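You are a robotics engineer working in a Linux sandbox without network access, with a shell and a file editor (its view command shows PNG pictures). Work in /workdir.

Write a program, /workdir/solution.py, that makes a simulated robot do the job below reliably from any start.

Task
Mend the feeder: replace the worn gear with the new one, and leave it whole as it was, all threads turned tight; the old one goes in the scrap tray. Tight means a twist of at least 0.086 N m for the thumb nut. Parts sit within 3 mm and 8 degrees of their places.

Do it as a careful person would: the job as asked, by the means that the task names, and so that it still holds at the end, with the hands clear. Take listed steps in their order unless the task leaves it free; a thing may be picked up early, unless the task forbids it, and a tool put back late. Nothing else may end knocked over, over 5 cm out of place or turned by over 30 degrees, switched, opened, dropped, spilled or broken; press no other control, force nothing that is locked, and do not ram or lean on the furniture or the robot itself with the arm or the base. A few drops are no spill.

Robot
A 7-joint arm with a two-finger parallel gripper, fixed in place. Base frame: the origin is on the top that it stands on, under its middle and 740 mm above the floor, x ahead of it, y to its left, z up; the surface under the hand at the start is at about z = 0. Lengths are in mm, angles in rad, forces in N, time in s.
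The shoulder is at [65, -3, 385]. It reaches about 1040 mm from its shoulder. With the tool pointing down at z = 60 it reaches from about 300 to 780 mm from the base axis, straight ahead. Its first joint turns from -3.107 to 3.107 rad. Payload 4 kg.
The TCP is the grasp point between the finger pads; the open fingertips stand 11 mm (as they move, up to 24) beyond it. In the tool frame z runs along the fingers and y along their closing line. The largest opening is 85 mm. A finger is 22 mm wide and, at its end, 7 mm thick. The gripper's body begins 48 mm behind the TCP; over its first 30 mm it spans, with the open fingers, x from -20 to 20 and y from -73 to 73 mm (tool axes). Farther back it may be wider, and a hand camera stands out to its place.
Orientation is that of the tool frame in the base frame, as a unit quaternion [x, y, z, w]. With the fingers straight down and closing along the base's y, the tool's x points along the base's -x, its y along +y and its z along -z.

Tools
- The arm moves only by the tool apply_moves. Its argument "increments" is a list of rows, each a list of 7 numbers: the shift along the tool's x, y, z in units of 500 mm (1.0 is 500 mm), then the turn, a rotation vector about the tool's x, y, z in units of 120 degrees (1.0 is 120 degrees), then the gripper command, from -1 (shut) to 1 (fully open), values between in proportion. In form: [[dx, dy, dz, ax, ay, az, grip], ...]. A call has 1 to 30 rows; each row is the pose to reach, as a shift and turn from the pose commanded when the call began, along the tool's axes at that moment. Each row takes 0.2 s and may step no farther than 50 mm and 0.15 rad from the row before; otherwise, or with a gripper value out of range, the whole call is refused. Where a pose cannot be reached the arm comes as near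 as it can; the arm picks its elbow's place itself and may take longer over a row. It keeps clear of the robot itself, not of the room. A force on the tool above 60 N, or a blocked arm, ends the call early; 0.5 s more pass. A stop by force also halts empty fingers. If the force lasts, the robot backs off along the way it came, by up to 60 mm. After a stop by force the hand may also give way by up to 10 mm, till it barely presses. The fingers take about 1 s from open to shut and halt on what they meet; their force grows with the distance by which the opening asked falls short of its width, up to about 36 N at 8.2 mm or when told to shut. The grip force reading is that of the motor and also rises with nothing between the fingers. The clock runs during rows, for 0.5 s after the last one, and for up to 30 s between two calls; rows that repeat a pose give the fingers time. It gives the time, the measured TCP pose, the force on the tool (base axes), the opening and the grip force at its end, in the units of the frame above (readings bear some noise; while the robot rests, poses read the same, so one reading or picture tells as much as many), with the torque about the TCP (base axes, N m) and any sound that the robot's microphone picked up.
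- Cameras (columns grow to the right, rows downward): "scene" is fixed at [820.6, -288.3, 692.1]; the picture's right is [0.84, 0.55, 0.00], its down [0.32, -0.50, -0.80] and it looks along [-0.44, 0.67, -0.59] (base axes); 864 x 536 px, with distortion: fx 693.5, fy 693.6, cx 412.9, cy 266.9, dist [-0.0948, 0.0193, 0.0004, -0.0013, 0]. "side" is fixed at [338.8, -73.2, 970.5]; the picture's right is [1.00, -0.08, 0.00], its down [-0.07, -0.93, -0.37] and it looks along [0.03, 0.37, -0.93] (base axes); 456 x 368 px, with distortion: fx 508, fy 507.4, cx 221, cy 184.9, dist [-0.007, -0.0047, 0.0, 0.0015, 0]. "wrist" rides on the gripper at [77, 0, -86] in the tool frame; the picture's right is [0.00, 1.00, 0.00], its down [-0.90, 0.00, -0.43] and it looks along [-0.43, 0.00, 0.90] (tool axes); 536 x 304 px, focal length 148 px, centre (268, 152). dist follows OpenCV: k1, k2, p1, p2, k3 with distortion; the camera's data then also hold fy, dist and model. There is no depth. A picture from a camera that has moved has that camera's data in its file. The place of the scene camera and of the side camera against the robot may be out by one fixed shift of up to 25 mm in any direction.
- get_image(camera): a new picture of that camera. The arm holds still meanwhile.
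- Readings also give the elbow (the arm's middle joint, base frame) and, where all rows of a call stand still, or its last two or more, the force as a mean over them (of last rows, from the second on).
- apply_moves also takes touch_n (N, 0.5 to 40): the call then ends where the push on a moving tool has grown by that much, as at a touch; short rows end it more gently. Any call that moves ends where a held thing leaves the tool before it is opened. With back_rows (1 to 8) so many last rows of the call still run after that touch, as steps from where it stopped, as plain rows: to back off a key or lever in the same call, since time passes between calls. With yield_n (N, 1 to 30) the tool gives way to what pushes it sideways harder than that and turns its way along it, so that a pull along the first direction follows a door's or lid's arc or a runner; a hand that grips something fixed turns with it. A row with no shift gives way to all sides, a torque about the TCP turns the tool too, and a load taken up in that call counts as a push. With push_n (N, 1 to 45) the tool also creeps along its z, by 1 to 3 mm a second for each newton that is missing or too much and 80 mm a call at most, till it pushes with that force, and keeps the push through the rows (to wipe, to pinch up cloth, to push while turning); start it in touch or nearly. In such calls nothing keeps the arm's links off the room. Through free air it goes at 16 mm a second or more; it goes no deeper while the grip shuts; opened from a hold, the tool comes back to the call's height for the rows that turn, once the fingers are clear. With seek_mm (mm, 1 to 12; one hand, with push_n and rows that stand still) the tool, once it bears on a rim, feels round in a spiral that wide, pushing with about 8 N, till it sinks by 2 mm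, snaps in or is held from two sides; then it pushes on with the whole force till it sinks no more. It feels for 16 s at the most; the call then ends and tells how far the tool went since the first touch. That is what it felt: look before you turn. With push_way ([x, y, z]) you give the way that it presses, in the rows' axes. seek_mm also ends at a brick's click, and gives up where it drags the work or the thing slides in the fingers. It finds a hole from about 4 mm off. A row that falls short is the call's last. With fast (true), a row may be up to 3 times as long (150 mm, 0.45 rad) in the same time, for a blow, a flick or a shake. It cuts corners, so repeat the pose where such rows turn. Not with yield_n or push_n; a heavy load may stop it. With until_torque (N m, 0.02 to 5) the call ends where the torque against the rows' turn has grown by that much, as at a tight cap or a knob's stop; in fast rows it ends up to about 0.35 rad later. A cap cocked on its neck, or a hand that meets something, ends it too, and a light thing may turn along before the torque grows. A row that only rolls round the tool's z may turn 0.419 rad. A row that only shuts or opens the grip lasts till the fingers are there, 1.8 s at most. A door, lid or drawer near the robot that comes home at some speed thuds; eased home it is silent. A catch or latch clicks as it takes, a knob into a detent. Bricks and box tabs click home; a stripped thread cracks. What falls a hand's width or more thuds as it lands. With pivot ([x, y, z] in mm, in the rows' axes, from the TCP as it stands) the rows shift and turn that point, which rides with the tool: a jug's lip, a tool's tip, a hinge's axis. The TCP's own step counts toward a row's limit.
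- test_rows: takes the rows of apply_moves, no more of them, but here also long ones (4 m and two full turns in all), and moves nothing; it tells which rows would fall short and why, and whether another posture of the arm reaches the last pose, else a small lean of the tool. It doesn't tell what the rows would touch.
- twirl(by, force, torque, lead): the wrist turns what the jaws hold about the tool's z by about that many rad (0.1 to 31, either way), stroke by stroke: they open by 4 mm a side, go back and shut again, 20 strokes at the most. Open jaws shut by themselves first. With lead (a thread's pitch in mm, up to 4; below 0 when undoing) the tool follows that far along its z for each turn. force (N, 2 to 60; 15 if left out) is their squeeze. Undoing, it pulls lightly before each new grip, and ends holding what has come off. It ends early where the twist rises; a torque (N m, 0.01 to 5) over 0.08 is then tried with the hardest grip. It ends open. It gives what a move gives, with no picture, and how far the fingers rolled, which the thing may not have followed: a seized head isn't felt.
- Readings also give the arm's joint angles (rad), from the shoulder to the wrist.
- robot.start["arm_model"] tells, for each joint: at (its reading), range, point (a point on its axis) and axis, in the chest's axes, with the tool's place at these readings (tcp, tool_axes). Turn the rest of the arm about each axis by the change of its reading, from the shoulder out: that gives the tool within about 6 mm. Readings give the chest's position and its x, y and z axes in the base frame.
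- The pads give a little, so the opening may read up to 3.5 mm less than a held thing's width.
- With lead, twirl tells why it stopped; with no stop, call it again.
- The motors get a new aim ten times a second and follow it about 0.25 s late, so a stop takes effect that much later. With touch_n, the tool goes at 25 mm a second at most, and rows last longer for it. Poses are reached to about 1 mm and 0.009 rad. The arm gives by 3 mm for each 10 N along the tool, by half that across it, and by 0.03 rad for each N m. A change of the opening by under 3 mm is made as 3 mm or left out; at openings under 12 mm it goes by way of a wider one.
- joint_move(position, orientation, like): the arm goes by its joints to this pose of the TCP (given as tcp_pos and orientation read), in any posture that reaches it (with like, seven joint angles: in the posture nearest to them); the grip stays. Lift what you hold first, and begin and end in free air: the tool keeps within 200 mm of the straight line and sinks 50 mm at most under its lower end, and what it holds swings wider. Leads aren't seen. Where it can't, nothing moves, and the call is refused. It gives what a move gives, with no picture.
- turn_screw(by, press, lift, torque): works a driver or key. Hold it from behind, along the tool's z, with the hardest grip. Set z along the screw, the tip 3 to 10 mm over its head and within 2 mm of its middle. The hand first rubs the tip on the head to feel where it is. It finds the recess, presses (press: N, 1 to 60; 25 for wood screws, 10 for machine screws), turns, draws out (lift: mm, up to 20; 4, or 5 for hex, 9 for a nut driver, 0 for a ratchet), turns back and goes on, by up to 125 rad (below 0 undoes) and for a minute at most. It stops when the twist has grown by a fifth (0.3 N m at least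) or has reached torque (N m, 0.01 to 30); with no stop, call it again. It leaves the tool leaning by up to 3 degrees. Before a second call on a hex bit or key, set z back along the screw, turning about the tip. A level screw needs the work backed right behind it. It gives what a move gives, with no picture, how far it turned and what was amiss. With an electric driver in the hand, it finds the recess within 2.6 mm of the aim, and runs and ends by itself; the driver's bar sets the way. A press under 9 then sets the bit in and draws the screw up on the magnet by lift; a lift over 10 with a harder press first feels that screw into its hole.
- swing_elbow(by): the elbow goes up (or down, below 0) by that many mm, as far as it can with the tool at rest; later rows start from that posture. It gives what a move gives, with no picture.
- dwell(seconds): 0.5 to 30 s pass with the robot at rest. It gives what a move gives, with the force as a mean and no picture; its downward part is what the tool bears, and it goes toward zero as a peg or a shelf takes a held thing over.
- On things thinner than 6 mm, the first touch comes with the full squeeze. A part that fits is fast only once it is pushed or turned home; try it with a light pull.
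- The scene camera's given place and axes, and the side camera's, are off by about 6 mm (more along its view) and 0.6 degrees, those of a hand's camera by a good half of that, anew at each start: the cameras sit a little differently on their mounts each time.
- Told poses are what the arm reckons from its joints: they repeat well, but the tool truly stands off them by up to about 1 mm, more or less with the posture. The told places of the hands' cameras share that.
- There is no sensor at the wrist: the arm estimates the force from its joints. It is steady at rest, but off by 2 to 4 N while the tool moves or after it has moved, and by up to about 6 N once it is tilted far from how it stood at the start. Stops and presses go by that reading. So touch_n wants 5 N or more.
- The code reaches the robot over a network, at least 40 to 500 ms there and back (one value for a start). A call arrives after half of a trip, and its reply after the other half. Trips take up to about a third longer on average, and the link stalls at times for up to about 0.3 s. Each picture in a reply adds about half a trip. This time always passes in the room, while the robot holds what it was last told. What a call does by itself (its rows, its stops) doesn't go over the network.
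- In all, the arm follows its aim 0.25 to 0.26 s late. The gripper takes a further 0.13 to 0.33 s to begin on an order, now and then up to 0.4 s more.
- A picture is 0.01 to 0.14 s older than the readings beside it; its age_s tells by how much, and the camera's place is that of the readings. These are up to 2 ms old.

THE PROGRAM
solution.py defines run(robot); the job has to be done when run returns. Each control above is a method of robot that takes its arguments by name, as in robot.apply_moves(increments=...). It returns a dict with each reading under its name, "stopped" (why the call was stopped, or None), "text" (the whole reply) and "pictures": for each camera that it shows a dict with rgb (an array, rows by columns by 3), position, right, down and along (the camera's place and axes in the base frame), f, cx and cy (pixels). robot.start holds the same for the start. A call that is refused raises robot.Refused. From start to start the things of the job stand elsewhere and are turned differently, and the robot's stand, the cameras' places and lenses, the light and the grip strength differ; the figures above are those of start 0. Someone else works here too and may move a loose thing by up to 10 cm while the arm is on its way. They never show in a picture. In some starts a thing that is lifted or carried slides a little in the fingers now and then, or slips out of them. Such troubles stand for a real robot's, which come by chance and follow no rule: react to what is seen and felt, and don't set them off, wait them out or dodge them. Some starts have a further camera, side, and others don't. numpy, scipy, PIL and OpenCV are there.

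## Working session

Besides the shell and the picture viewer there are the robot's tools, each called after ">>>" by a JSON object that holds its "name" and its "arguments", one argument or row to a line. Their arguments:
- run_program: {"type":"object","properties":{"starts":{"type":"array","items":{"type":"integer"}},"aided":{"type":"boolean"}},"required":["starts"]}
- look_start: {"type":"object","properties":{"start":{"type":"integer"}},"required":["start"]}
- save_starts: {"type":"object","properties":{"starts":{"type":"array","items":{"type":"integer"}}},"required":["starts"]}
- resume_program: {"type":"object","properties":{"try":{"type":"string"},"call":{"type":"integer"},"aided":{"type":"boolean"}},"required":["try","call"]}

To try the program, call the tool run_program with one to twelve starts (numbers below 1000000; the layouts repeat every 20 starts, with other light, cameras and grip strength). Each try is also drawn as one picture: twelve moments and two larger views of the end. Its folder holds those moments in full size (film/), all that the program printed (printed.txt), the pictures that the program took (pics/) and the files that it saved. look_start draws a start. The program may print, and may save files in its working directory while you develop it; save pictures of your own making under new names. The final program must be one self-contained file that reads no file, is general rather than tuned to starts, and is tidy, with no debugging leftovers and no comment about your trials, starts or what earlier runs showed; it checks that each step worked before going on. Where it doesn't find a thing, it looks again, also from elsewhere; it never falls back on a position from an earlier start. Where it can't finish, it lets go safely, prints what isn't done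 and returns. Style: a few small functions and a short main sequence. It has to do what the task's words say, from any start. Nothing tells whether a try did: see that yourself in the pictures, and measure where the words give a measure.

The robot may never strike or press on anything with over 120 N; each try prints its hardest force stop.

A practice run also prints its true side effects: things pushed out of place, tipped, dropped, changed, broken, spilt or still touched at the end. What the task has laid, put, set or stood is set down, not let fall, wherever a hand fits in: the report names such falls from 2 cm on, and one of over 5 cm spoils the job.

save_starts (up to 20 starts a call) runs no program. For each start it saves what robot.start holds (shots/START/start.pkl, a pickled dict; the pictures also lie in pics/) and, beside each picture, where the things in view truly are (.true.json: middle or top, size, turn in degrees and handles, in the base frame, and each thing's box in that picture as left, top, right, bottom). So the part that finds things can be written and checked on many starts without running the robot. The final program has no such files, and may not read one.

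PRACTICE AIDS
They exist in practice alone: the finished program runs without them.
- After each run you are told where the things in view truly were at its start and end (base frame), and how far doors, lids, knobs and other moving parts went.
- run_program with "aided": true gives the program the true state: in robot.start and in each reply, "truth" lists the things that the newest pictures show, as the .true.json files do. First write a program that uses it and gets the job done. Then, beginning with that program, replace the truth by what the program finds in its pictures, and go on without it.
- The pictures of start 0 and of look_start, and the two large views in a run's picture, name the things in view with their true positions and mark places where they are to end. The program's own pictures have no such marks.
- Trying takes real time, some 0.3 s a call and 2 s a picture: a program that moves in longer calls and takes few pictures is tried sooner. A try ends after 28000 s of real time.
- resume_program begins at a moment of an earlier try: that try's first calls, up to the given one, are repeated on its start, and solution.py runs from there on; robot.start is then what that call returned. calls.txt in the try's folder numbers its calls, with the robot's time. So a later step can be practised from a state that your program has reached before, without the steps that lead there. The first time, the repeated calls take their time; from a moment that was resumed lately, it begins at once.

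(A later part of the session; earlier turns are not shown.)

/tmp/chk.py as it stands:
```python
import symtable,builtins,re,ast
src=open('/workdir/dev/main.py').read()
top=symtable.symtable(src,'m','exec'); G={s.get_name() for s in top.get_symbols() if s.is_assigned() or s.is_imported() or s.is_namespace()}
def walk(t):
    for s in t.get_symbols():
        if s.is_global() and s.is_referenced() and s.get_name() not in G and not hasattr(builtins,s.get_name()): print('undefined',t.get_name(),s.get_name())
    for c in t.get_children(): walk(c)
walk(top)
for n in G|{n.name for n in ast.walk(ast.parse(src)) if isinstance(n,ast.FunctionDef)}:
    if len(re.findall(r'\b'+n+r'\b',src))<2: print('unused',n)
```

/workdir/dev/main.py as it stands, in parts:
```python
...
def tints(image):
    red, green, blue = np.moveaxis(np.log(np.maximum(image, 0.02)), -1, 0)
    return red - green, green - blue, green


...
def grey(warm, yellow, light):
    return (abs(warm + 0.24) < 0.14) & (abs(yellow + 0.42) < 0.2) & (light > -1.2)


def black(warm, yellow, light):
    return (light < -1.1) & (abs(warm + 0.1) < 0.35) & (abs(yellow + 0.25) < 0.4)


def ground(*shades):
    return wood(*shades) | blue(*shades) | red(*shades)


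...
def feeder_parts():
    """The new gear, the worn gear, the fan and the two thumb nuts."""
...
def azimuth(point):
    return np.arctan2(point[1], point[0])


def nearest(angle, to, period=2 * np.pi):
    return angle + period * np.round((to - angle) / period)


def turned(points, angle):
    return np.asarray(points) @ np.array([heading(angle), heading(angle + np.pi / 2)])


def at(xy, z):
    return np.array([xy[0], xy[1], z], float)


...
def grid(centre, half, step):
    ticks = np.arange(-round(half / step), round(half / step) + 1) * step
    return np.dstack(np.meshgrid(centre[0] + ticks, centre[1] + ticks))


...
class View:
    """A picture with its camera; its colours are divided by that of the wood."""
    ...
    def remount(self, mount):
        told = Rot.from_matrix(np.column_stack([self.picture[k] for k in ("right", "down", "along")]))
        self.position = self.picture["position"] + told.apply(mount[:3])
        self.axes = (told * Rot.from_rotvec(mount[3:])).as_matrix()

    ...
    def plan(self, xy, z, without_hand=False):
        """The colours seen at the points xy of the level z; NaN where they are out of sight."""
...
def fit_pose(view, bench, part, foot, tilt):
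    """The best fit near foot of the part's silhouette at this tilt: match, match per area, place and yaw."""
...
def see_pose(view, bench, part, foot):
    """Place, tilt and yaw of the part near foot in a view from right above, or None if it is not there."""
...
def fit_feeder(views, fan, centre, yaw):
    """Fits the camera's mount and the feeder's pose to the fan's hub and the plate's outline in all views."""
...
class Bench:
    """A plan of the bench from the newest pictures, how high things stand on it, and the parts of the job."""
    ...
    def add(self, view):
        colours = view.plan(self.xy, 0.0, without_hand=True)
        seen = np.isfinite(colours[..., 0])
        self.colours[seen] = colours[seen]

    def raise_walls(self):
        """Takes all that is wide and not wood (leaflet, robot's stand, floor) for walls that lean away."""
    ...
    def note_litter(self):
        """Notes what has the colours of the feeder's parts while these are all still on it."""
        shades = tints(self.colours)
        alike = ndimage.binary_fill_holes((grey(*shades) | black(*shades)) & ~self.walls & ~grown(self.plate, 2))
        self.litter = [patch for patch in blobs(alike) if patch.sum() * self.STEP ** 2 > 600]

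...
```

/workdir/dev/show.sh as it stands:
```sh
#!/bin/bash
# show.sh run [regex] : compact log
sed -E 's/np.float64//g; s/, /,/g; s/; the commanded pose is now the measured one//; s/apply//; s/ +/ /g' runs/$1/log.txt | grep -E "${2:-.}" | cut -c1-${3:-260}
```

```bash
cd /workdir && dev/show.sh 037_start30 ' v[0-9]{3} ' 260 | tail -4; dev/show.sh 037_start32 'DROP|on_seat|twirl<unscrew' 230 | tail -16 | cut -c1-230; cat > dev/lib2.py <<'EOF'
import sys,glob,pickle,numpy as np,cv2
sys.path.insert(0,'/workdir/dev')
import main as M
def load(d):
    D=[pickle.load(open(f,'rb')) for f in sorted(glob.glob(f'/workdir/runs/{d}/v[01]*.pkl'))]
    parts=M.feeder_parts(); V=[M.View(x['pic']) for x in D]
    mv=[v for v,x in zip(V,D) if x['who'].startswith('measure')][-6:]
    T=[t for x,v in zip(D,V) if v in mv for t in x['truth'] if t['name']=='cooling fan'][0]
    mount,c,y,s=M.fit_feeder(mv,parts[2],np.array(T['centre'][:2]),np.radians(T['yaw']))
    b=M.Bench(c,M.nearest(y,M.azimuth(c),np.pi),parts)
    for v in V: v.remount(mount)
    for v in [v for v,x in zip(V,D) if x['who'].startswith('survey')][:3]: b.add(v)
    b.raise_walls(); b.note_litter()
    seats = [(np.zeros(2), z) for z in (M.GEAR_SEAT, M.GEAR_SEAT, M.FAN_SEAT)] + [(stud, M.NUT_SEAT) for stud in M.STUDS]
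    for part, (xy, z) in zip(parts, seats): part.seat = M.at(b.centre + M.turned(xy, b.yaw), z)
    return b,D,V
def tile(v,xy,z,half,n=240):
    c=v.plan(M.grid(xy,half,half/(n//2)),z); sh=M.tints(c)
    return np.uint8(np.vstack([np.nan_to_num(c)*[190,150,95],np.dstack([M.grey(*sh)*255,M.ground(*sh)*90,M.black(*sh)*255])]).clip(0,255))
def save(ims): cv2.imwrite('/tmp/a.png',np.hstack(ims)[...,::-1])
EOF
cat > /tmp/t.py <<'EOF'
import sys; sys.path.insert(0,'/workdir/dev')
from lib2 import *
ims=[]
b,D,V=load('037_start28'); ims+=[tile(V[38],b.parts[4].seat,105,30)]; print(V[38].position)
b,D,V=load('037_start32'); k=[i for i,x in enumerate(D) if 'on_seat' in x['who']]; print(k); ims+=[tile(V[i],b.parts[4].seat,105,30) for i in k[-4:-1]]
b,D,V=load('037_start30'); k=[i for i,x in enumerate(D) if 'inspect' in x['who']]; ims+=[tile(V[k[-1]],(391,-16),16,30)]; print(V[k[-1]].position)
save(ims)
EOF
python3 /tmp/t.py
```

```text
362 v059 look_down<look_closely<inspect
374 v060 look_down<look_closely<on_seat
376 v061 look_down<look_closely<inspect
378 v062 look_down<look_closely<inspect
 94 v016 look_down<look_closely<on_seat ('new',573,-263,8,-4,0) ('cool',502,-78,81,-45,0) ('thum',441,-186,7,-155,0) ('thum',349,-272,9,-38,90) ('scra',711,-138,13,-45,0)
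 # DROP row 2 of 3 travel<set_down<put_by
156 v024 look_down<look_closely<on_seat ('new',502,-78,59,-90,0) ('cool',385,-128,11,-55,0) ('thum',441,-186,7,-155,0) ('thum',349,-272,9,-38,90) ('scra',711,-138,13,-45,0)
180 v027 look_down<look_closely<on_seat ('new',502,-78,59,-90,0) ('cool',502,-78,81,-44,0) ('thum',441,-186,7,-155,0) ('thum',349,-272,9,-38,90) ('scra',711,-138,13,-45,0)
207 v030 look_down<look_closely<on_seat ('new',502,-78,59,-90,0) ('cool',502,-78,81,-44,0) ('thum',524,-78,98,-123,0) ('thum',349,-272,9,-38,90) ('scra',711,-138,13,-45,0)
220 v032 look_down<look_closely<on_seat ('new',502,-78,59,-90,0) ('cool',502,-78,81,-44,0) ('thum',524,-78,98,-123,0) ('thum',349,-272,9,-38,90) ('scra',711,-138,13,-45,0)
260 v046 look_down<look_closely<on_seat ('new',502,-78,59,-90,0) ('cool',502,-78,81,-44,0) ('thum',524,-78,98,-123,0) ('thum',349,-272,9,-38,90) ('scra',711,-138,13,-45,0)
264 twirl0 twirl<unscrew<take_off t1086 p[481.1,-77.8,121.0] y-159.7 tl[-0.3 0.5] F[1.2,-1.0,-0.6] Tz0.15 w10.4/0 j3 -0.9 j7 2.8 {'by': -31,'lead': -0.7} {'fingers rolled': -16.232,'strokes': 6} 
265 twirl0 twirl<unscrew<take_off t1134 p[480.1,-77.6,120.8] y73.0 tl[-0.9 1.4] F[1.1,-1.1,0.7] Tz0.07 w10.4/0 j3 -0.4 j7 1.0 {'by': -31,'lead': -0.7} {'fingers rolled': -3.578,'strokes': 5} STOP it turns too hard,or the strokes s
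266 twirl0 twirl<unscrew<take_off t1164 p[479.9,-78.0,121.1] y87.3 tl[-0.9 1.2] F[1.2,-0.2,0.8] Tz0.27 w10.4/0 j3 -0.5 j7 1.2 {'by': -31,'lead': -0.7} {'fingers rolled': -3.124,'strokes': 4} STOP it turns too hard,or the strokes s
267 twirl0 twirl<unscrew<take_off t1193 p[479.3,-78.4,121.1] y41.9 tl[-0.8 0.9] F[0.9,-2.1,-0.4] Tz0.23 w10.4/0 j3 -0.2 j7 0.7 {'by': -31,'lead': -0.7} {'fingers rolled': -2.094,'strokes': 4} STOP it turns too hard,or the strokes 
268 twirl0 twirl<unscrew<take_off t1224 p[479.4,-78.5,121.4] y60.5 tl[-0.9 1.1] F[2.2,-0.9,-0.9] Tz0.22 w10.4/0 j3 -0.3 j7 0.9 {'by': -31,'lead': -0.7} {'fingers rolled': -3.211,'strokes': 4} STOP it turns too hard,or the strokes 
269 twirl0 twirl<unscrew<take_off t1302 p[479.7,-78.3,120.4] y-159.3 tl[-0.7 0.8] F[1.3,-0.5,-1.6] Tz0.24 w10.4/0 j3 -0.9 j7 2.8 {'by': -31,'lead': -0.7} {'fingers rolled': -15.01,'strokes': 6} 
276 v047 look_down<look_closely<on_seat ('new',502,-78,59,-90,0) ('cool',502,-78,81,-44,0) ('thum',524,-78,98,-123,0) ('thum',349,-272,9,-38,90) ('scra',711,-138,13,-45,0)
312 v059 look_down<look_closely<on_seat ('new',502,-78,59,-90,0) ('cool',502,-78,81,-44,0) ('thum',524,-78,98,-123,0) ('thum',349,-272,9,-38,90) ('scra',711,-138,13,-45,0)
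392 v074 look_down<look_closely<on_seat ('new',502,-78,59,-90,0) ('cool',502,-78,80,-44,0) ('thum',524,-78,98,-123,0) ('thum',480,-78,98,-18,0) ('scra',711,-138,13,-45,0)
[ 573.91011658 -149.09647842  238.85960918]
[11, 15, 23, 26, 29, 31, 45, 46, 58, 73]
[394.79467647 -26.21843669 189.53855897]
```

View /tmp/a.png

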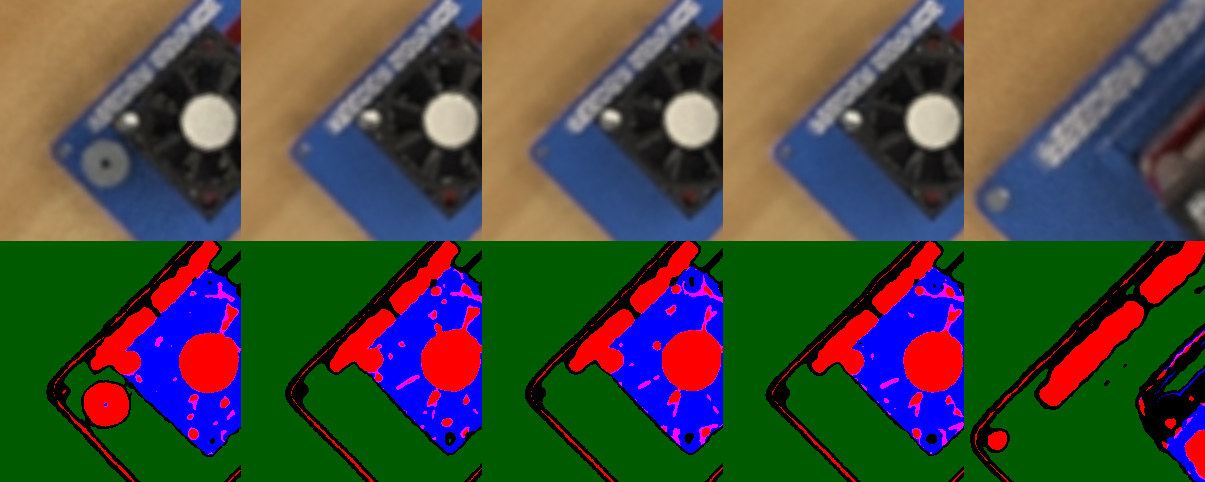

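```bash
cd /workdir && cat > /tmp/t.py <<'EOF'
import sys; sys.path.insert(0,'/workdir/dev')
from lib2 import *
import collections,os
from multiprocessing import Pool
def share(view, part, foot):
    xy = M.grid(foot, part.width / 2, 0.5); radii = np.linalg.norm(xy - foot[:2], axis=2)
    ring = (radii > 0.28 * part.width) & (radii < part.width / 2 - 0.8)
    return part.solids[-1][3](*M.tints(view.plan(xy, foot[2] + part.height)))[ring].mean()
def one(d):
    out=[]
    try: b,D,V=load(d)
    except Exception as e: return out
    names=['new gear','worn gear','cooling fan','thumb nut','thumb nut']; done=0
    for x,v in zip(D,V):
        if 'on_seat' not in x['who'] or not x['truth']: continue
        on=[any(t['name']==n and 'centre' in t and np.linalg.norm(np.array(t['centre'])-p.seat-[0,0,p.height/2])<4 for t in x['truth']) for p,n in zip(b.parts,names)]
        for k,p in enumerate(b.parts):
            if (k<2 and on[2]) or (k==2 and (on[3] or on[4])) or (k>2 and not on[2]) or (k<2 and on[1-k]): continue
            out.append((names[k],on[k],round(float(share(v,p,p.seat)),2)))
        if done<2 and np.linalg.norm(v.position[:2]-b.centre)<10:
            done+=1
            for side in (1,-1):
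                for lx in (-30,30):
                    foot=M.at(b.centre+M.turned([lx,34*side],b.yaw),8.)
                    q=M.fit_pose(v,b,b.parts[3],foot,M.LYING)[1]
                    if q>0.1 and not (on[3] or on[4]): out.append(('label',False,round(float(q),2)))
    return out
ds=[os.path.basename(d) for d in glob.glob('runs/03[0-7]_*') if os.path.exists(d+'/v012.pkl')]
C=collections.defaultdict(list)
for o in Pool(4).map(one,ds):
    for n,t,s in o: C[n,t].append(s)
for k in sorted(C): a=np.sort(C[k]); print(k,len(a),a[:8],a[-8:])
b,D,V=load('037_start30'); k=[i for i,x in enumerate(D) if 'inspect' in x['who']]
print([round(float(M.fit_pose(V[i],b,b.parts[4],M.at((391.4,-16.4),8.),M.LYING)[1]),2) for i in k[-8:]])
b,D,V=load('037_start28'); print(M.see_pose(V[38],b,b.parts[4],M.at((530,-131),8.)),[M.fit_pose(V[38],b,b.parts[4],M.at((530,-131),8.),t)[:2] for t in (0,M.LYING)])
EOF
time python3 /tmp/t.py
```

```text
('cooling fan', False) 39 [0.   0.   0.   0.   0.01 0.01 0.01 0.01] [0.02 0.02 0.02 0.02 0.02 0.02 0.02 0.02]
('cooling fan', True) 50 [0.73 0.76 0.84 0.86 0.87 0.87 0.87 0.88] [0.95 0.95 0.96 0.96 0.97 0.97 0.97 0.98]
('label', False) 128 [0.1  0.1  0.11 0.11 0.11 0.11 0.12 0.12] [0.42 0.42 0.43 0.45 0.46 0.48 0.49 0.5 ]
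('new gear', False) 2 [0. 0.] [0. 0.]
('new gear', True) 36 [0.59 0.63 0.65 0.66 0.7  0.7  0.72 0.74] [0.89 0.89 0.89 0.91 0.92 0.93 0.94 0.94]
('thumb nut', False) 154 [0.   0.01 0.01 0.01 0.01 0.01 0.01 0.02] [0.72 0.81 1.   1.   1.   1.   1.   1.  ]
('thumb nut', True) 124 [0.95 1.   1.   1.   1.   1.   1.   1.  ] [1. 1. 1. 1. 1. 1. 1. 1.]
('worn gear', False) 2 [0. 0.] [0. 0.]
('worn gear', True) 1 [0.84] [0.84]
[0.24, 0.25, 0.24, 0.25, 0.25, 0.26, 0.24, 0.25]
(array([ 530.5, -131. ,    8. ]), 0.0, np.float64(0.0)) [(np.float32(145.54999), np.float32(0.47643203)), (np.float32(135.375), np.float32(0.48305085))]
real	0m47.276s
user	1m27.137s
sys	0m2.280s
```

```bash
cd /workdir; wc -l dev/main.py; cat dev/main.py | sed -n 1,420p
```

```text
1050 dev/main.py
"""Mend the filament feeder: nuts and fan off, worn gear to the scrap tray, new gear on, fan and nuts back.

Lengths are in mm and angles in rad, in the base frame. The hand's yaw is the way from the TCP to its camera.
"""
from dataclasses import dataclass

import cv2
import numpy as np
from scipy import ndimage
from scipy.optimize import least_squares
from scipy.spatial.transform import Rotation as Rot

# The feeder, about its motor shaft.
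PLATE = np.array([60.5, 42.3])
PLATE_RIM, PLATE_TOP, GEAR_SEAT, FAN_SEAT, NUT_SEAT = 4.0, 8.0, 51.0, 70.0, 91.0
STUDS = (np.array([15.5, 15.5]), np.array([-15.5, -15.5]))
TRAY_FLOOR = 4.0

# The thumb nuts: the twist to reach (N m), their thread's pitch and length, the height of their collar.
TWIST, PITCH, THREAD, COLLAR = 0.18, 0.7, 4.7, 4.5

# The hand, the heights at which it travels and the force of a touch (N).
CAMERA_OUT, FINGERTIPS, WRIST_RANGE = 77.0, 24.0, 2.4
LOW_Z, CARRY_Z, SURVEY_Z, CLEAR_Z = 80.0, 150.0, 300.0, 400.0
TOUCH = 6.0

# How a part may rest; to turn it over, the fingers pinch it at this point of the tool and go between these leans.
UPRIGHT, LYING, UPSIDE_DOWN = 0.0, np.pi / 2, np.pi
PINCH, LEANS = (-4.0, 0.0, 21.5), np.radians([-12, 58])

# The contrast of the round mark on a part's top that speaks for its standing upright.
MARK = 0.4


class Failed(Exception):
    """The job cannot go on."""


class Retry(Exception):
    """A step has to begin again."""


# ---------------------------------------------------------------- colours, as log ratios against the bench's wood

def tints(image):
    red, green, blue = np.moveaxis(np.log(np.maximum(image, 0.02)), -1, 0)
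    return red - green, green - blue, green


def wood(warm, yellow, light):
    return (abs(warm - 0.02) < 0.13) & (abs(yellow - 0.03) < 0.22) & (light > -1.1)


def blue(warm, yellow, light):
    return (warm < -0.4) & (yellow < -0.6)


def red(warm, yellow, light):
    return warm > 0.6


def brass(warm, yellow, light):
    return np.minimum(yellow, yellow - warm) > 0.16 + 0.4 * np.clip(light + 0.35, 0, 0.3)


def grey(warm, yellow, light):
    return (abs(warm + 0.24) < 0.14) & (abs(yellow + 0.42) < 0.2) & (light > -1.2)


def black(warm, yellow, light):
    return (light < -1.1) & (abs(warm + 0.1) < 0.35) & (abs(yellow + 0.25) < 0.4)


def ground(*shades):
    return wood(*shades) | blue(*shades) | red(*shades)


def foreign(*shades):
    return ~ground(*shades)


@dataclass(eq=False)
class Part:
    name: str
    width: float
    height: float
    hold: float                 # height of the TCP over its foot when it is gripped upright
    opening: float              # of the fingers at its seat
    way_in: float               # how far it slides down its shaft or studs
    mark: tuple                 # round mark on its top: radius, radius of the face round it, +1 light or -1 dark
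    solids: tuple               # from the foot up: radius, lower end, upper end, colour
    square: bool = False
    threaded: bool = False
    seated: bool = True
    mishaps: int = 0
    barred: tuple = ()          # the hand's yaws at which the fingers did not get down round it
    seat: np.ndarray = None
    place: np.ndarray = None    # the point under its middle on what it rests on
    tilt: float = UPRIGHT
    yaw: float = 0.0            # the way of an edge or, when it lies, from its foot to its top
    turn: float = 0.0           # in the hand: its yaw against the hand's
    offset: float = 0.0         # in the hand: how far its middle stands out towards the camera

    def middle_height(self, tilt):
        return (self.width if tilt == LYING else self.height) / 2

    def stand_off(self):
        """A lying part may have rolled against a wall, so the fingers take it this far off its middle."""
        return 6.5 * (self.tilt == LYING)

    def spans(self):
        """The least and the most width between the fingers; lying, it may be taken across, endwise or askew."""
        if self.tilt == LYING or not self.mark:
            return min(self.width, self.height), np.hypot(self.width, self.height)
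        return self.width, self.width

    def grip_height(self):
        return self.hold if self.tilt == UPRIGHT else max(25.5, self.middle_height(self.tilt) + 18)


def feeder_parts():
    """The new gear, the worn gear, the fan and the two thumb nuts."""
    new_gear = ((5.5, 0, 15, brass),)
    worn_gear = ((5.5, 0, 4.5, black), (5.5, 4.5, 10.5, foreign), (5.5, 10.5, 15, black))
    fan = ((20, 0, 11, grey), (20, 11, 21, black))
    nut = ((4.5, 0, COLLAR, grey), (8.5, COLLAR, 14, grey))
    return (Part("new gear", 11.7, 15, 31.3, 17.5, 12.5, (2.5, 5.2, -1), new_gear, seated=False),
            Part("worn gear", 11.5, 15, 31.8, 17.5, 12.5, None, worn_gear),
            Part("fan", 40, 21, 26.0, 58, 30.5, (7.3, 11, 1), fan, square=True),
            Part("first nut", 17, 14, 28.5, 29, 4.8, (2.2, 6.5, -1), nut, threaded=True),
            Part("second nut", 17, 14, 28.5, 29, 4.8, (2.2, 6.5, -1), nut, threaded=True))


# ---------------------------------------------------------------- geometry

def heading(angle):
    return np.array([np.cos(angle), np.sin(angle)])


def azimuth(point):
    return np.arctan2(point[1], point[0])


def nearest(angle, to, period=2 * np.pi):
    return angle + period * np.round((to - angle) / period)


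def turned(points, angle):
    return np.asarray(points) @ np.array([heading(angle), heading(angle + np.pi / 2)])


def at(xy, z):
    return np.array([xy[0], xy[1], z], float)


def pointing_down(yaw, lean=0.0):
    """The hand's orientation; with a lean above 0 its fingertips swing out to the camera's side."""
    return Rot.from_euler("yxz", [lean, np.pi, yaw])


def hand_boxes(opening):
    """Fingers, knuckles, body, wrist, camera: middle and half length along the yaw, half width, floor, weight."""
    return ((0, 11, opening / 2 + 9, -25, 0.25), (0, 15, opening / 2 + 30, 10, 0.05),
            (0, 20, opening / 2 + 35, 48, 0.05), (-10, 45, 40, 72, 0.05), (65, 35, 45, 68, 0.05))


def grid(centre, half, step):
    ticks = np.arange(-round(half / step), round(half / step) + 1) * step
    return np.dstack(np.meshgrid(centre[0] + ticks, centre[1] + ticks))


def grown(mask, cells):
    return ndimage.distance_transform_edt(~mask) <= cells if mask.any() else mask


def blobs(mask):
    labels, count = ndimage.label(mask, np.ones((3, 3)))
    return [labels == k for k in range(1, count + 1)]


# ---------------------------------------------------------------- pictures

class View:
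    """A picture with its camera; its colours are divided by that of the wood."""

    def __init__(self, picture, mount=np.zeros(6)):
        self.picture = picture
        self.centre = np.array([picture["cx"], picture["cy"]]) - 0.5
        self.focal = np.array([picture["f"], picture.get("fy", picture["f"])])
        self.remount(mount)
        image = picture["rgb"].astype(np.float32) + 8
        warm, yellow, light = tints(image)
        bench = (warm > 0.08) & (warm < 0.55) & (yellow > 0.22) & (light > 4.0)
        self.image = image / np.median(image[bench] if bench.any() else image.reshape(-1, 3), axis=0)

    def remount(self, mount):
        told = Rot.from_matrix(np.column_stack([self.picture[k] for k in ("right", "down", "along")]))
        self.position = self.picture["position"] + told.apply(mount[:3])
        self.axes = (told * Rot.from_rotvec(mount[3:])).as_matrix()

    def pixels(self, points):
        local = (points - self.position) @ self.axes
        flat = np.clip(local[..., :2] / np.maximum(local[..., 2:], 1e-3), -3, 3)
        k1, k2 = self.picture.get("dist", (0, 0))[:2]
        r2 = np.minimum((flat ** 2).sum(-1, keepdims=True), 1)
        return flat * (1 + k1 * r2 + k2 * r2 ** 2) * self.focal + self.centre

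    def hits(self, pixels, z):
        rays = np.insert((pixels - self.centre) / self.focal, 2, 1, axis=-1) @ self.axes.T
        return self.position[:2] + rays[..., :2] * (z - self.position[2]) / rays[..., 2:]

    def plan(self, xy, z, without_hand=False):
        """The colours seen at the points xy of the level z; NaN where they are out of sight."""
        pixels = self.pixels(np.insert(xy, 2, z, axis=-1)).astype(np.float32)
        colours = cv2.remap(self.image, pixels, None, cv2.INTER_CUBIC, borderValue=[np.nan] * 3)
        if without_hand:
            across, below = np.moveaxis((pixels - self.centre) / self.focal, -1, 0)
            colours[below > 0.7 * np.maximum(abs(across) - 0.47, 0) - 0.03] = np.nan
        return colours


def find_mark(view, part, guess, z, reach):
    """The middle of the round mark on a part's top at the level z, and the mark's contrast."""
    inner, outer, sign = part.mark
    step = 0.2
    radii = np.linalg.norm(grid((0, 0), outer + 1, step), axis=2)
    disc = np.clip(inner - radii + 0.5, 0, 1)
    ring = np.clip(np.minimum(radii - inner, outer - radii) + 0.5, 0, 1)
    xy = grid(guess, reach + outer + 1, step)
    shade = np.nan_to_num(view.plan(xy, z)[..., 1])
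    shade = np.log(np.maximum(shade, 0.05)) if sign < 0 else shade
    score = sign * cv2.filter2D(shade, -1, disc / disc.sum() - ring / ring.sum())
    score[np.linalg.norm(xy - guess[:2], axis=2) > reach] = -9
    peak = np.unravel_index(score.argmax(), score.shape)
    weights = np.maximum(score - score[peak] + 0.06 * abs(score[peak]), 0) * (np.linalg.norm(xy - xy[peak], axis=2) < 2)
    return np.tensordot(weights, xy) / max(weights.sum(), 1e-9), score[peak]


def covers(view, part, foot):
    """Whether the part's colour fills the outer ring of its top when it stands at foot."""
    xy = grid(foot, part.width / 2, 0.5)
    radii = np.linalg.norm(xy - foot[:2], axis=2)
    ring = (radii > 0.28 * part.width) & (radii < part.width / 2 - 0.8)
    return part.solids[-1][3](*tints(view.plan(xy, foot[2] + part.height)))[ring].mean() > 0.4


def silhouette_match(view, shades, bodies, foot, half, step):
    """How well the bodies' silhouettes cover their colours, for each shift of them in the plan; and their area.
    Only their upper sides must show the colour, since polished walls mirror the bench."""
    free, match = np.ones(grid(foot, half, step).shape[:2], np.float32), 0
    for corners, colour in sorted(bodies, key=lambda body: np.linalg.norm(body[0].mean(0) - view.position)):
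        likeness = np.float32(np.maximum(colour(*shades), 0.6 * foreign(*shades)) - 0.5)
        outline = np.int32(16 * (view.hits(view.pixels(corners), foot[2]) - foot[:2] + half) / step)
        for points, least in ((outline[corners[:, 2] > corners[:, 2].mean() - 2], -0.5), (outline, -0.1)):
            stencil = free * cv2.fillConvexPoly(np.zeros_like(free), cv2.convexHull(points), 1, shift=4)
            match += cv2.matchTemplate(np.maximum(likeness, least), stencil, cv2.TM_CCORR)
            free -= stencil
    return match * step ** 2, (1 - free).sum() * step ** 2


def fit_pose(view, bench, part, foot, tilt):
    """The best fit near foot of the part's silhouette at this tilt: match, match per area, place and yaw."""
    step, half, reach = 0.5, round(part.width) + 12, 8
    sides = 4 if part.square else 16
    rim = heading((np.arange(sides) + 0.5) * 2 * np.pi / sides).T / np.cos(np.pi / sides)
    solids = [([at(radius * corner, z - part.height / 2) for corner in rim for z in ends], colour)
              for radius, *ends, colour in part.solids]
    xy, fits = grid(foot, half + reach, step), []
    shades = tints(np.where(bench.sample(bench.taken(part), xy)[..., None], 1, view.plan(xy, foot[2])))
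    for yaw in np.radians(range(0, 360, 10) if tilt == LYING else range(0, 90, 3) if part.square else [0]):
        turn, middle = Rot.from_euler("yz", [tilt, yaw]), foot + [0, 0, part.middle_height(tilt)]
        bodies = [(middle + turn.apply(corners), colour) for corners, colour in solids]
        match, area = silhouette_match(view, shades, bodies, foot, half, step)
        place = at(grid(foot, reach, step).reshape(-1, 2)[match.argmax()], foot[2])
        fits.append((match.max(), match.max() / area, place, yaw))
    return max(fits, key=lambda fit: fit[0])


def see_pose(view, bench, part, foot):
    """Place, tilt and yaw of the part near foot in a view from right above, or None if it is not there."""
    fits = {tilt: fit_pose(view, bench, part, foot, tilt) for tilt in (UPRIGHT, LYING, UPSIDE_DOWN)[:2 + part.square]}
    contrast = find_mark(view, part, fits[UPRIGHT][2], foot[2] + part.height, 4)[1] if part.mark else MARK
    tilt = max(fits, key=lambda tilt: fits[tilt][0] / part.width ** 2 + 0.4 * (contrast - MARK) * (tilt == UPRIGHT))
    _, quality, place, yaw = fits[tilt]
    if tilt == UPRIGHT or not part.mark:
        found = quality > 0.1 and contrast > 0.3 * MARK
    else:
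        found = quality > (0.22 if foot[2] == PLATE_TOP else 0.12)
    return (place, tilt, yaw) if found else None


def find_plates(view, centre, half):
    """Blue patches about as large as the feeder's plate: (share of wood round it, middle, size, yaw), best first."""
    xy = grid(centre, half, 3.0)
    colours = view.plan(xy, PLATE_RIM)
    is_wood, found = wood(*tints(colours)), []
    for patch in blobs(ndimage.binary_closing(blue(*tints(colours)), iterations=2)):
        if 2500 < 9 * patch.sum() < 20000:
            middle, size, angle = cv2.minAreaRect(xy[patch].astype(np.float32))
            share = is_wood[grown(patch, 9) & ~grown(patch, 3)].mean()
            if share > 0.3 and 250 < np.linalg.norm(middle) < 850 and max(size) < 220:
                yaw = np.radians(angle + 90 * (size[0] < size[1]))
                found.append((share, np.array(middle), np.sort(size)[::-1], yaw))
    return sorted(found, key=lambda plate: -plate[0])


def plate_edges(view, centre, yaw):
    """Pixels on the plate's outline where it borders on wood, with the outward normal of each in the plate's axes."""
    across = np.arange(-7, 7.01, 0.25)
    pixels, normals = [], []
    for normal in np.array([(1, 0), (-1, 0), (0, 1), (0, -1)]):
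        along = normal[::-1] * (PLATE - 12)
        stations = normal * PLATE + np.outer(np.linspace(-1, 1, 12), along)
        xy = centre + turned(stations[:, None] + across[:, None] * normal, yaw)
        for line, colours in zip(xy, view.plan(xy, PLATE_RIM)):
            if wood(*tints(colours[-8:])).all() and blue(*tints(colours[:8])).all():
                blueness = colours[:, 2] - colours[:, 0]
                inside, outside = blueness[:8].mean(), blueness[-8:].mean()
                share = np.clip(((blueness - outside) / (inside - outside) - 0.2) / 0.6, 0, 1).mean()
                pixels.append(view.pixels(at(line[0] + share * (line[-1] - line[0]), PLATE_RIM)))
                normals.append(normal)
    return np.reshape(pixels, (-1, 2)), np.reshape(normals, (-1, 2))


def fit_feeder(views, fan, centre, yaw):
    """Fits the camera's mount and the feeder's pose to the fan's hub and the plate's outline in all views."""
    prior = np.array([4, 4, 7, 0.006, 0.006, 0.006, 50, 50, 1, 0.6, 0.6])
    first = np.r_[np.zeros(6), centre, yaw, PLATE]

    def misfits(guess):
        parts = [(guess - first) / prior]
        for view, hub, (pixels, normals) in zip(views, hubs, edges):
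            view.remount(guess[:6])
            outline = turned(view.hits(pixels, PLATE_RIM) - guess[6:8], -guess[8])
            parts += [(view.hits(hub, NUT_SEAT) - guess[6:8]) / 0.15,
                      ((outline * normals).sum(1) - abs(normals) @ guess[9:]) / 0.8]
        return np.concatenate(parts)

    best = first
    for reach in (12, 3, 3):
        hubs = [v.pixels(at(find_mark(v, fan, best[6:8], NUT_SEAT, reach)[0], NUT_SEAT)) for v in views]
        edges = [plate_edges(v, best[6:8], best[8]) for v in views]
        best = least_squares(misfits, best, loss="soft_l1", x_scale=prior).x
    scatter = np.sqrt(np.mean(misfits(best) ** 2))
    return best[:6], best[6:8], best[8], scatter


# ---------------------------------------------------------------- the bench round the feeder

class Bench:
    """A plan of the bench from the newest pictures, how high things stand on it, and the parts of the job."""
    STEP = 3.0

    def __init__(self, centre, yaw, parts):
        self.centre, self.yaw, self.parts = centre, yaw, parts
        self.xy = grid(centre, 480, self.STEP)
        self.radius, self.reach = self.distance(centre), self.distance(np.zeros(2))
        self.plate = (abs(turned(self.xy - centre, -yaw)) < PLATE + 2).all(2)
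        self.colours = np.full((*self.radius.shape, 3), np.nan, np.float32)
        self.walls = self.heights = self.litter = None

    def distance(self, point):
        return np.linalg.norm(self.xy - point[:2], axis=2)

    def sample(self, layer, xy):
        """The values of a layer of the plan at the points xy."""
        cells = np.clip(np.round((xy - self.xy[0, 0]) / self.STEP), 0, len(layer) - 1).astype(int)
        return layer[cells[..., 1], cells[..., 0]]

    def others(self, part):
        """The other loose parts whose places are known."""
        return [other for other in self.parts if other is not part and not other.seated and other.place is not None]

    def add(self, view):
        colours = view.plan(self.xy, 0.0, without_hand=True)
        seen = np.isfinite(colours[..., 0])
        self.colours[seen] = colours[seen]

    def raise_walls(self):
        """Takes all that is wide and not wood (leaflet, robot's stand, floor) for walls that lean away."""
        shades = tints(self.colours)
        bare = wood(*shades)
        strange = ~bare & ~grown(red(*shades), 3) & ~grown(self.plate, 4)
        solid = ndimage.binary_fill_holes(strange) & ~bare | ndimage.binary_closing(strange, iterations=2)
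        core = ndimage.distance_transform_edt(solid) > 12
        self.walls = grown(core, 15) & ~bare | grown(core, 11)
        slope = np.full(bare.shape, 275.0)
        for wall in blobs(self.walls & (self.radius < 380)):
            depths = (self.xy[wall] - self.centre) @ heading(np.radians(range(0, 360, 2)))
            fronts = depths.min(0)
            facing = ((depths < fronts + 9).sum(0) * (fronts > 0.6 * fronts.max()) + fronts / 100).argmax()
            slope[wall] = np.minimum(15 + 2.3 * (depths[:, facing] - fronts[facing]), 275)
        motor, tower, stand = self.plate & (self.radius < 56), self.radius < 32, self.reach < 235
        self.heights = np.max([slope * self.walls, PLATE_TOP * self.plate, 58 * motor, 106 * tower, 95 * stand], axis=0)

    def note_litter(self):
        """Notes what has the colours of the feeder's parts while these are all still on it."""
        shades = tints(self.colours)
        alike = ndimage.binary_fill_holes((grey(*shades) | black(*shades)) & ~self.walls & ~grown(self.plate, 2))
        self.litter = [patch for patch in blobs(alike) if patch.sum() * self.STEP ** 2 > 600]

    def taken(self, part):
        """Where loose things other than the part lie: litter that is still there, and the other parts."""
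        bare = wood(*tints(self.colours))
        things = [patch for patch in self.litter if bare[patch].mean() < 0.3]
        for other in self.others(part):
            local = turned(self.xy - other.place[:2], -other.yaw)
            things.append(np.linalg.norm(local, np.inf if other.square else 2, axis=2) < other.width / 2 + 1)
        return np.any([np.zeros_like(bare), *things], axis=0)

    def clutter(self):
        return ~wood(*tints(self.colours)) | (self.heights > 0)

    def trays(self):
        return ndimage.binary_fill_holes(red(*tints(self.colours))) & ~self.plate

    def foot(self, xy):
        """The point at xy on the bench, the plate or the tray's floor."""
        return at(xy, PLATE_TOP if self.sample(self.plate, xy) else TRAY_FLOOR * self.sample(self.trays(), xy))
```

```bash
cd /workdir; cat dev/ed.py; cat dev/build.sh; cat dev/wrap.py; cat dev/x11.py; cat dev/show.sh; ls /tmp/chk.py
```

```text
s=open('/workdir/dev/main.py').read()
def sub(a,b):
    global s
    assert s.count(a)==1,(s.count(a),a)
    s=s.replace(a,b)
def between(a,b,new):
    global s
    assert s.count(a)==1,(s.count(a),a)
    i=s.index(a); j=s.index(b,i+1) if b else len(s)
    s=s[:i]+new+s[j:]
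def save(): open('/workdir/dev/main.py','w').write(s)
#!/bin/bash
# build.sh [N P] : dev solution with optional artificial drops
cd /workdir; cat dev/main.py $EXTRA dev/wrap.py | sed "s/^DROP_N, DROP_P = .*/DROP_N, DROP_P = ${1:-0}, ${2:-0.0}/" > solution.py; python3 -m pyflakes dev/main.py 2>/dev/null; python3 -c "import ast;ast.parse(open('solution.py').read())"


# ======================= development wrapper =======================
import pickle, traceback
DROP_N, DROP_P = 0, 0.0
np.set_printoptions(precision=2, suppress=True, linewidth=250)
_LOG = open('log.txt', 'w')
def note(*a):
    print('      #', *[np.round(x, 3) if isinstance(x, (float, np.floating)) else x for x in a], file=_LOG, flush=True)
class _Proxy:
    def __init__(s, r): s.r = r; s.start = r.start; s.Refused = r.Refused; s.n = 0; s.k = 0; s.last = r.start; s.drops = 0; s.rng = np.random.default_rng()
    def __getattr__(s, name):
        fn = getattr(s.r, name)
        def call(**kw):
            import sys
            f = sys._getframe(1); chain = []
            while f and f.f_code.co_name not in ('_run', 'run'):
                chain.append(f.f_code.co_name); f = f.f_back
            who = '<'.join([c for c in chain if c not in ('rows', 'go', 'look', '<lambda>', 'attempt', 'rise', 'move')][:3])
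            drop = False
            if name == 'apply_moves' and s.drops < DROP_N and kw['increments'][0][6] == -1 and s.last['grip_width'] < 45 and s.last['grip_width'] > 8 and s.last['finger_force'] > 20 and len(kw) == 1 and len(kw['increments']) > 1 and 'settle' not in chain and 'tumble' not in chain and s.rng.random() < DROP_P:
                rows = kw['increments']; k = s.rng.integers(len(rows)); drop = True; s.drops += 1
                for r in rows[k:]: r[6] = (s.last['grip_width'] + 7) / 42.5 - 1
                print('      # DROP row', k, 'of', len(rows), who, file=_LOG, flush=True)
            try:
                rep = fn(**kw)
                if drop:
                    fn(increments=[[0] * 6 + [kw['increments'][-1][6]]] * 3); rep = fn(increments=[[0] * 6 + [-1]]); s.n += 2
            except Exception as e:
                print(name, who, 'REFUSED', e, file=_LOG, flush=True); raise
            s.n += 1
            if name == 'get_image':
                s.k += 1
                pic = rep['pictures'][kw['camera']]
                pickle.dump(dict(pic=pic, truth=rep.get('truth'), who=who, state={k: v for k, v in s.last.items() if k not in ('pictures', 'truth', 'text')}), open(f'v{s.k:03d}.pkl', 'wb'))
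                T = [(x['name'].split()[0][:4], *[int(v) for v in x['centre']], int(x['yaw']), int(x['tilt'])) for x in rep.get('truth') or [] if 'centre' in x and x['name'] != 'leaflet']
                print(f'{s.n:3d} v{s.k:03d}', who, *T, file=_LOG, flush=True)
                return rep
            s.last = rep
            R = Rot.from_quat(rep['orientation']).as_matrix()
            opts = {k: (np.round(v, 2).tolist() if not isinstance(v, (str, bool)) else v) for k, v in kw.items() if k not in ('increments', 'position', 'orientation', 'like')}
            extra = {k: v for k, v in rep.items() if k in ('fingers rolled', 'strokes', 'the tool went since the first touch') or 'sound' in k or 'heard' in k}
            J = rep['joint angles']
            print(f"{s.n:3d} {name[:5]}{len(kw.get('increments', []))} {who} t{rep['clock']:.0f} p{rep['tcp_pos']} y{np.degrees(np.arctan2(R[1,0],R[0,0])):.1f} tl{np.degrees(R[:2,2]).round(1)} F{rep['contact_force']} Tz{rep['wrist_torque'][2]} w{rep['grip_width']}/{rep['finger_force']:.0f} j3 {J[2]:.1f} j7 {J[6]:.1f}", opts or '', extra or '', ('STOP ' + str(rep['stopped'])[:150]) if rep['stopped'] else '', file=_LOG, flush=True)
            known = {'stopped','text','clock','tcp_pos','orientation','contact_force','wrist_torque','grip_width','finger_force','joint angles','elbow',"joints allow a turn about the tool's z of",'chest position','chest axes',"truth","pictures","mean force",'fingers rolled','strokes','the tool went since the first touch','stops so far'}
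            more = {k: v for k, v in rep.items() if k not in known and not k.startswith('stopped')}
            if more: print('      MORE', str(more)[:300], file=_LOG, flush=True)
            return rep
        return call
_read = Arm.read
def _read2(self, reply, aim=None):
    _read(self, reply, aim)
    if aim and not self.stopped:
        print('ERR', *(self.pos - aim[0]).round(2), *(aim[1].inv() * self.turn).as_rotvec(degrees=True).round(2), file=open('err.txt', 'a'))
Arm.read = _read2
_run = run
def run(robot):
    try:
        _run(_Proxy(robot))
    except Exception:
        traceback.print_exc(file=_LOG); print(traceback.format_exc()[-100:])
        p = _Proxy(robot); p.k = 900; p.get_image(camera='wrist'); p.get_image(camera='scene')
    _LOG.flush()


_see_pose = see_pose
def see_pose(view, bench, part, foot):
    r = _see_pose(view, bench, part, foot)
    note('see', part.name, foot, r and (r[0], round(r[1] * 57.3), round(r[2] * 57.3)))
    return r
#!/bin/bash
# show.sh run [regex] : compact log
sed -E 's/np.float64//g; s/, /,/g; s/; the commanded pose is now the measured one//; s/apply//; s/ +/ /g' runs/$1/log.txt | grep -E "${2:-.}" | cut -c1-${3:-260}
/tmp/chk.py
```

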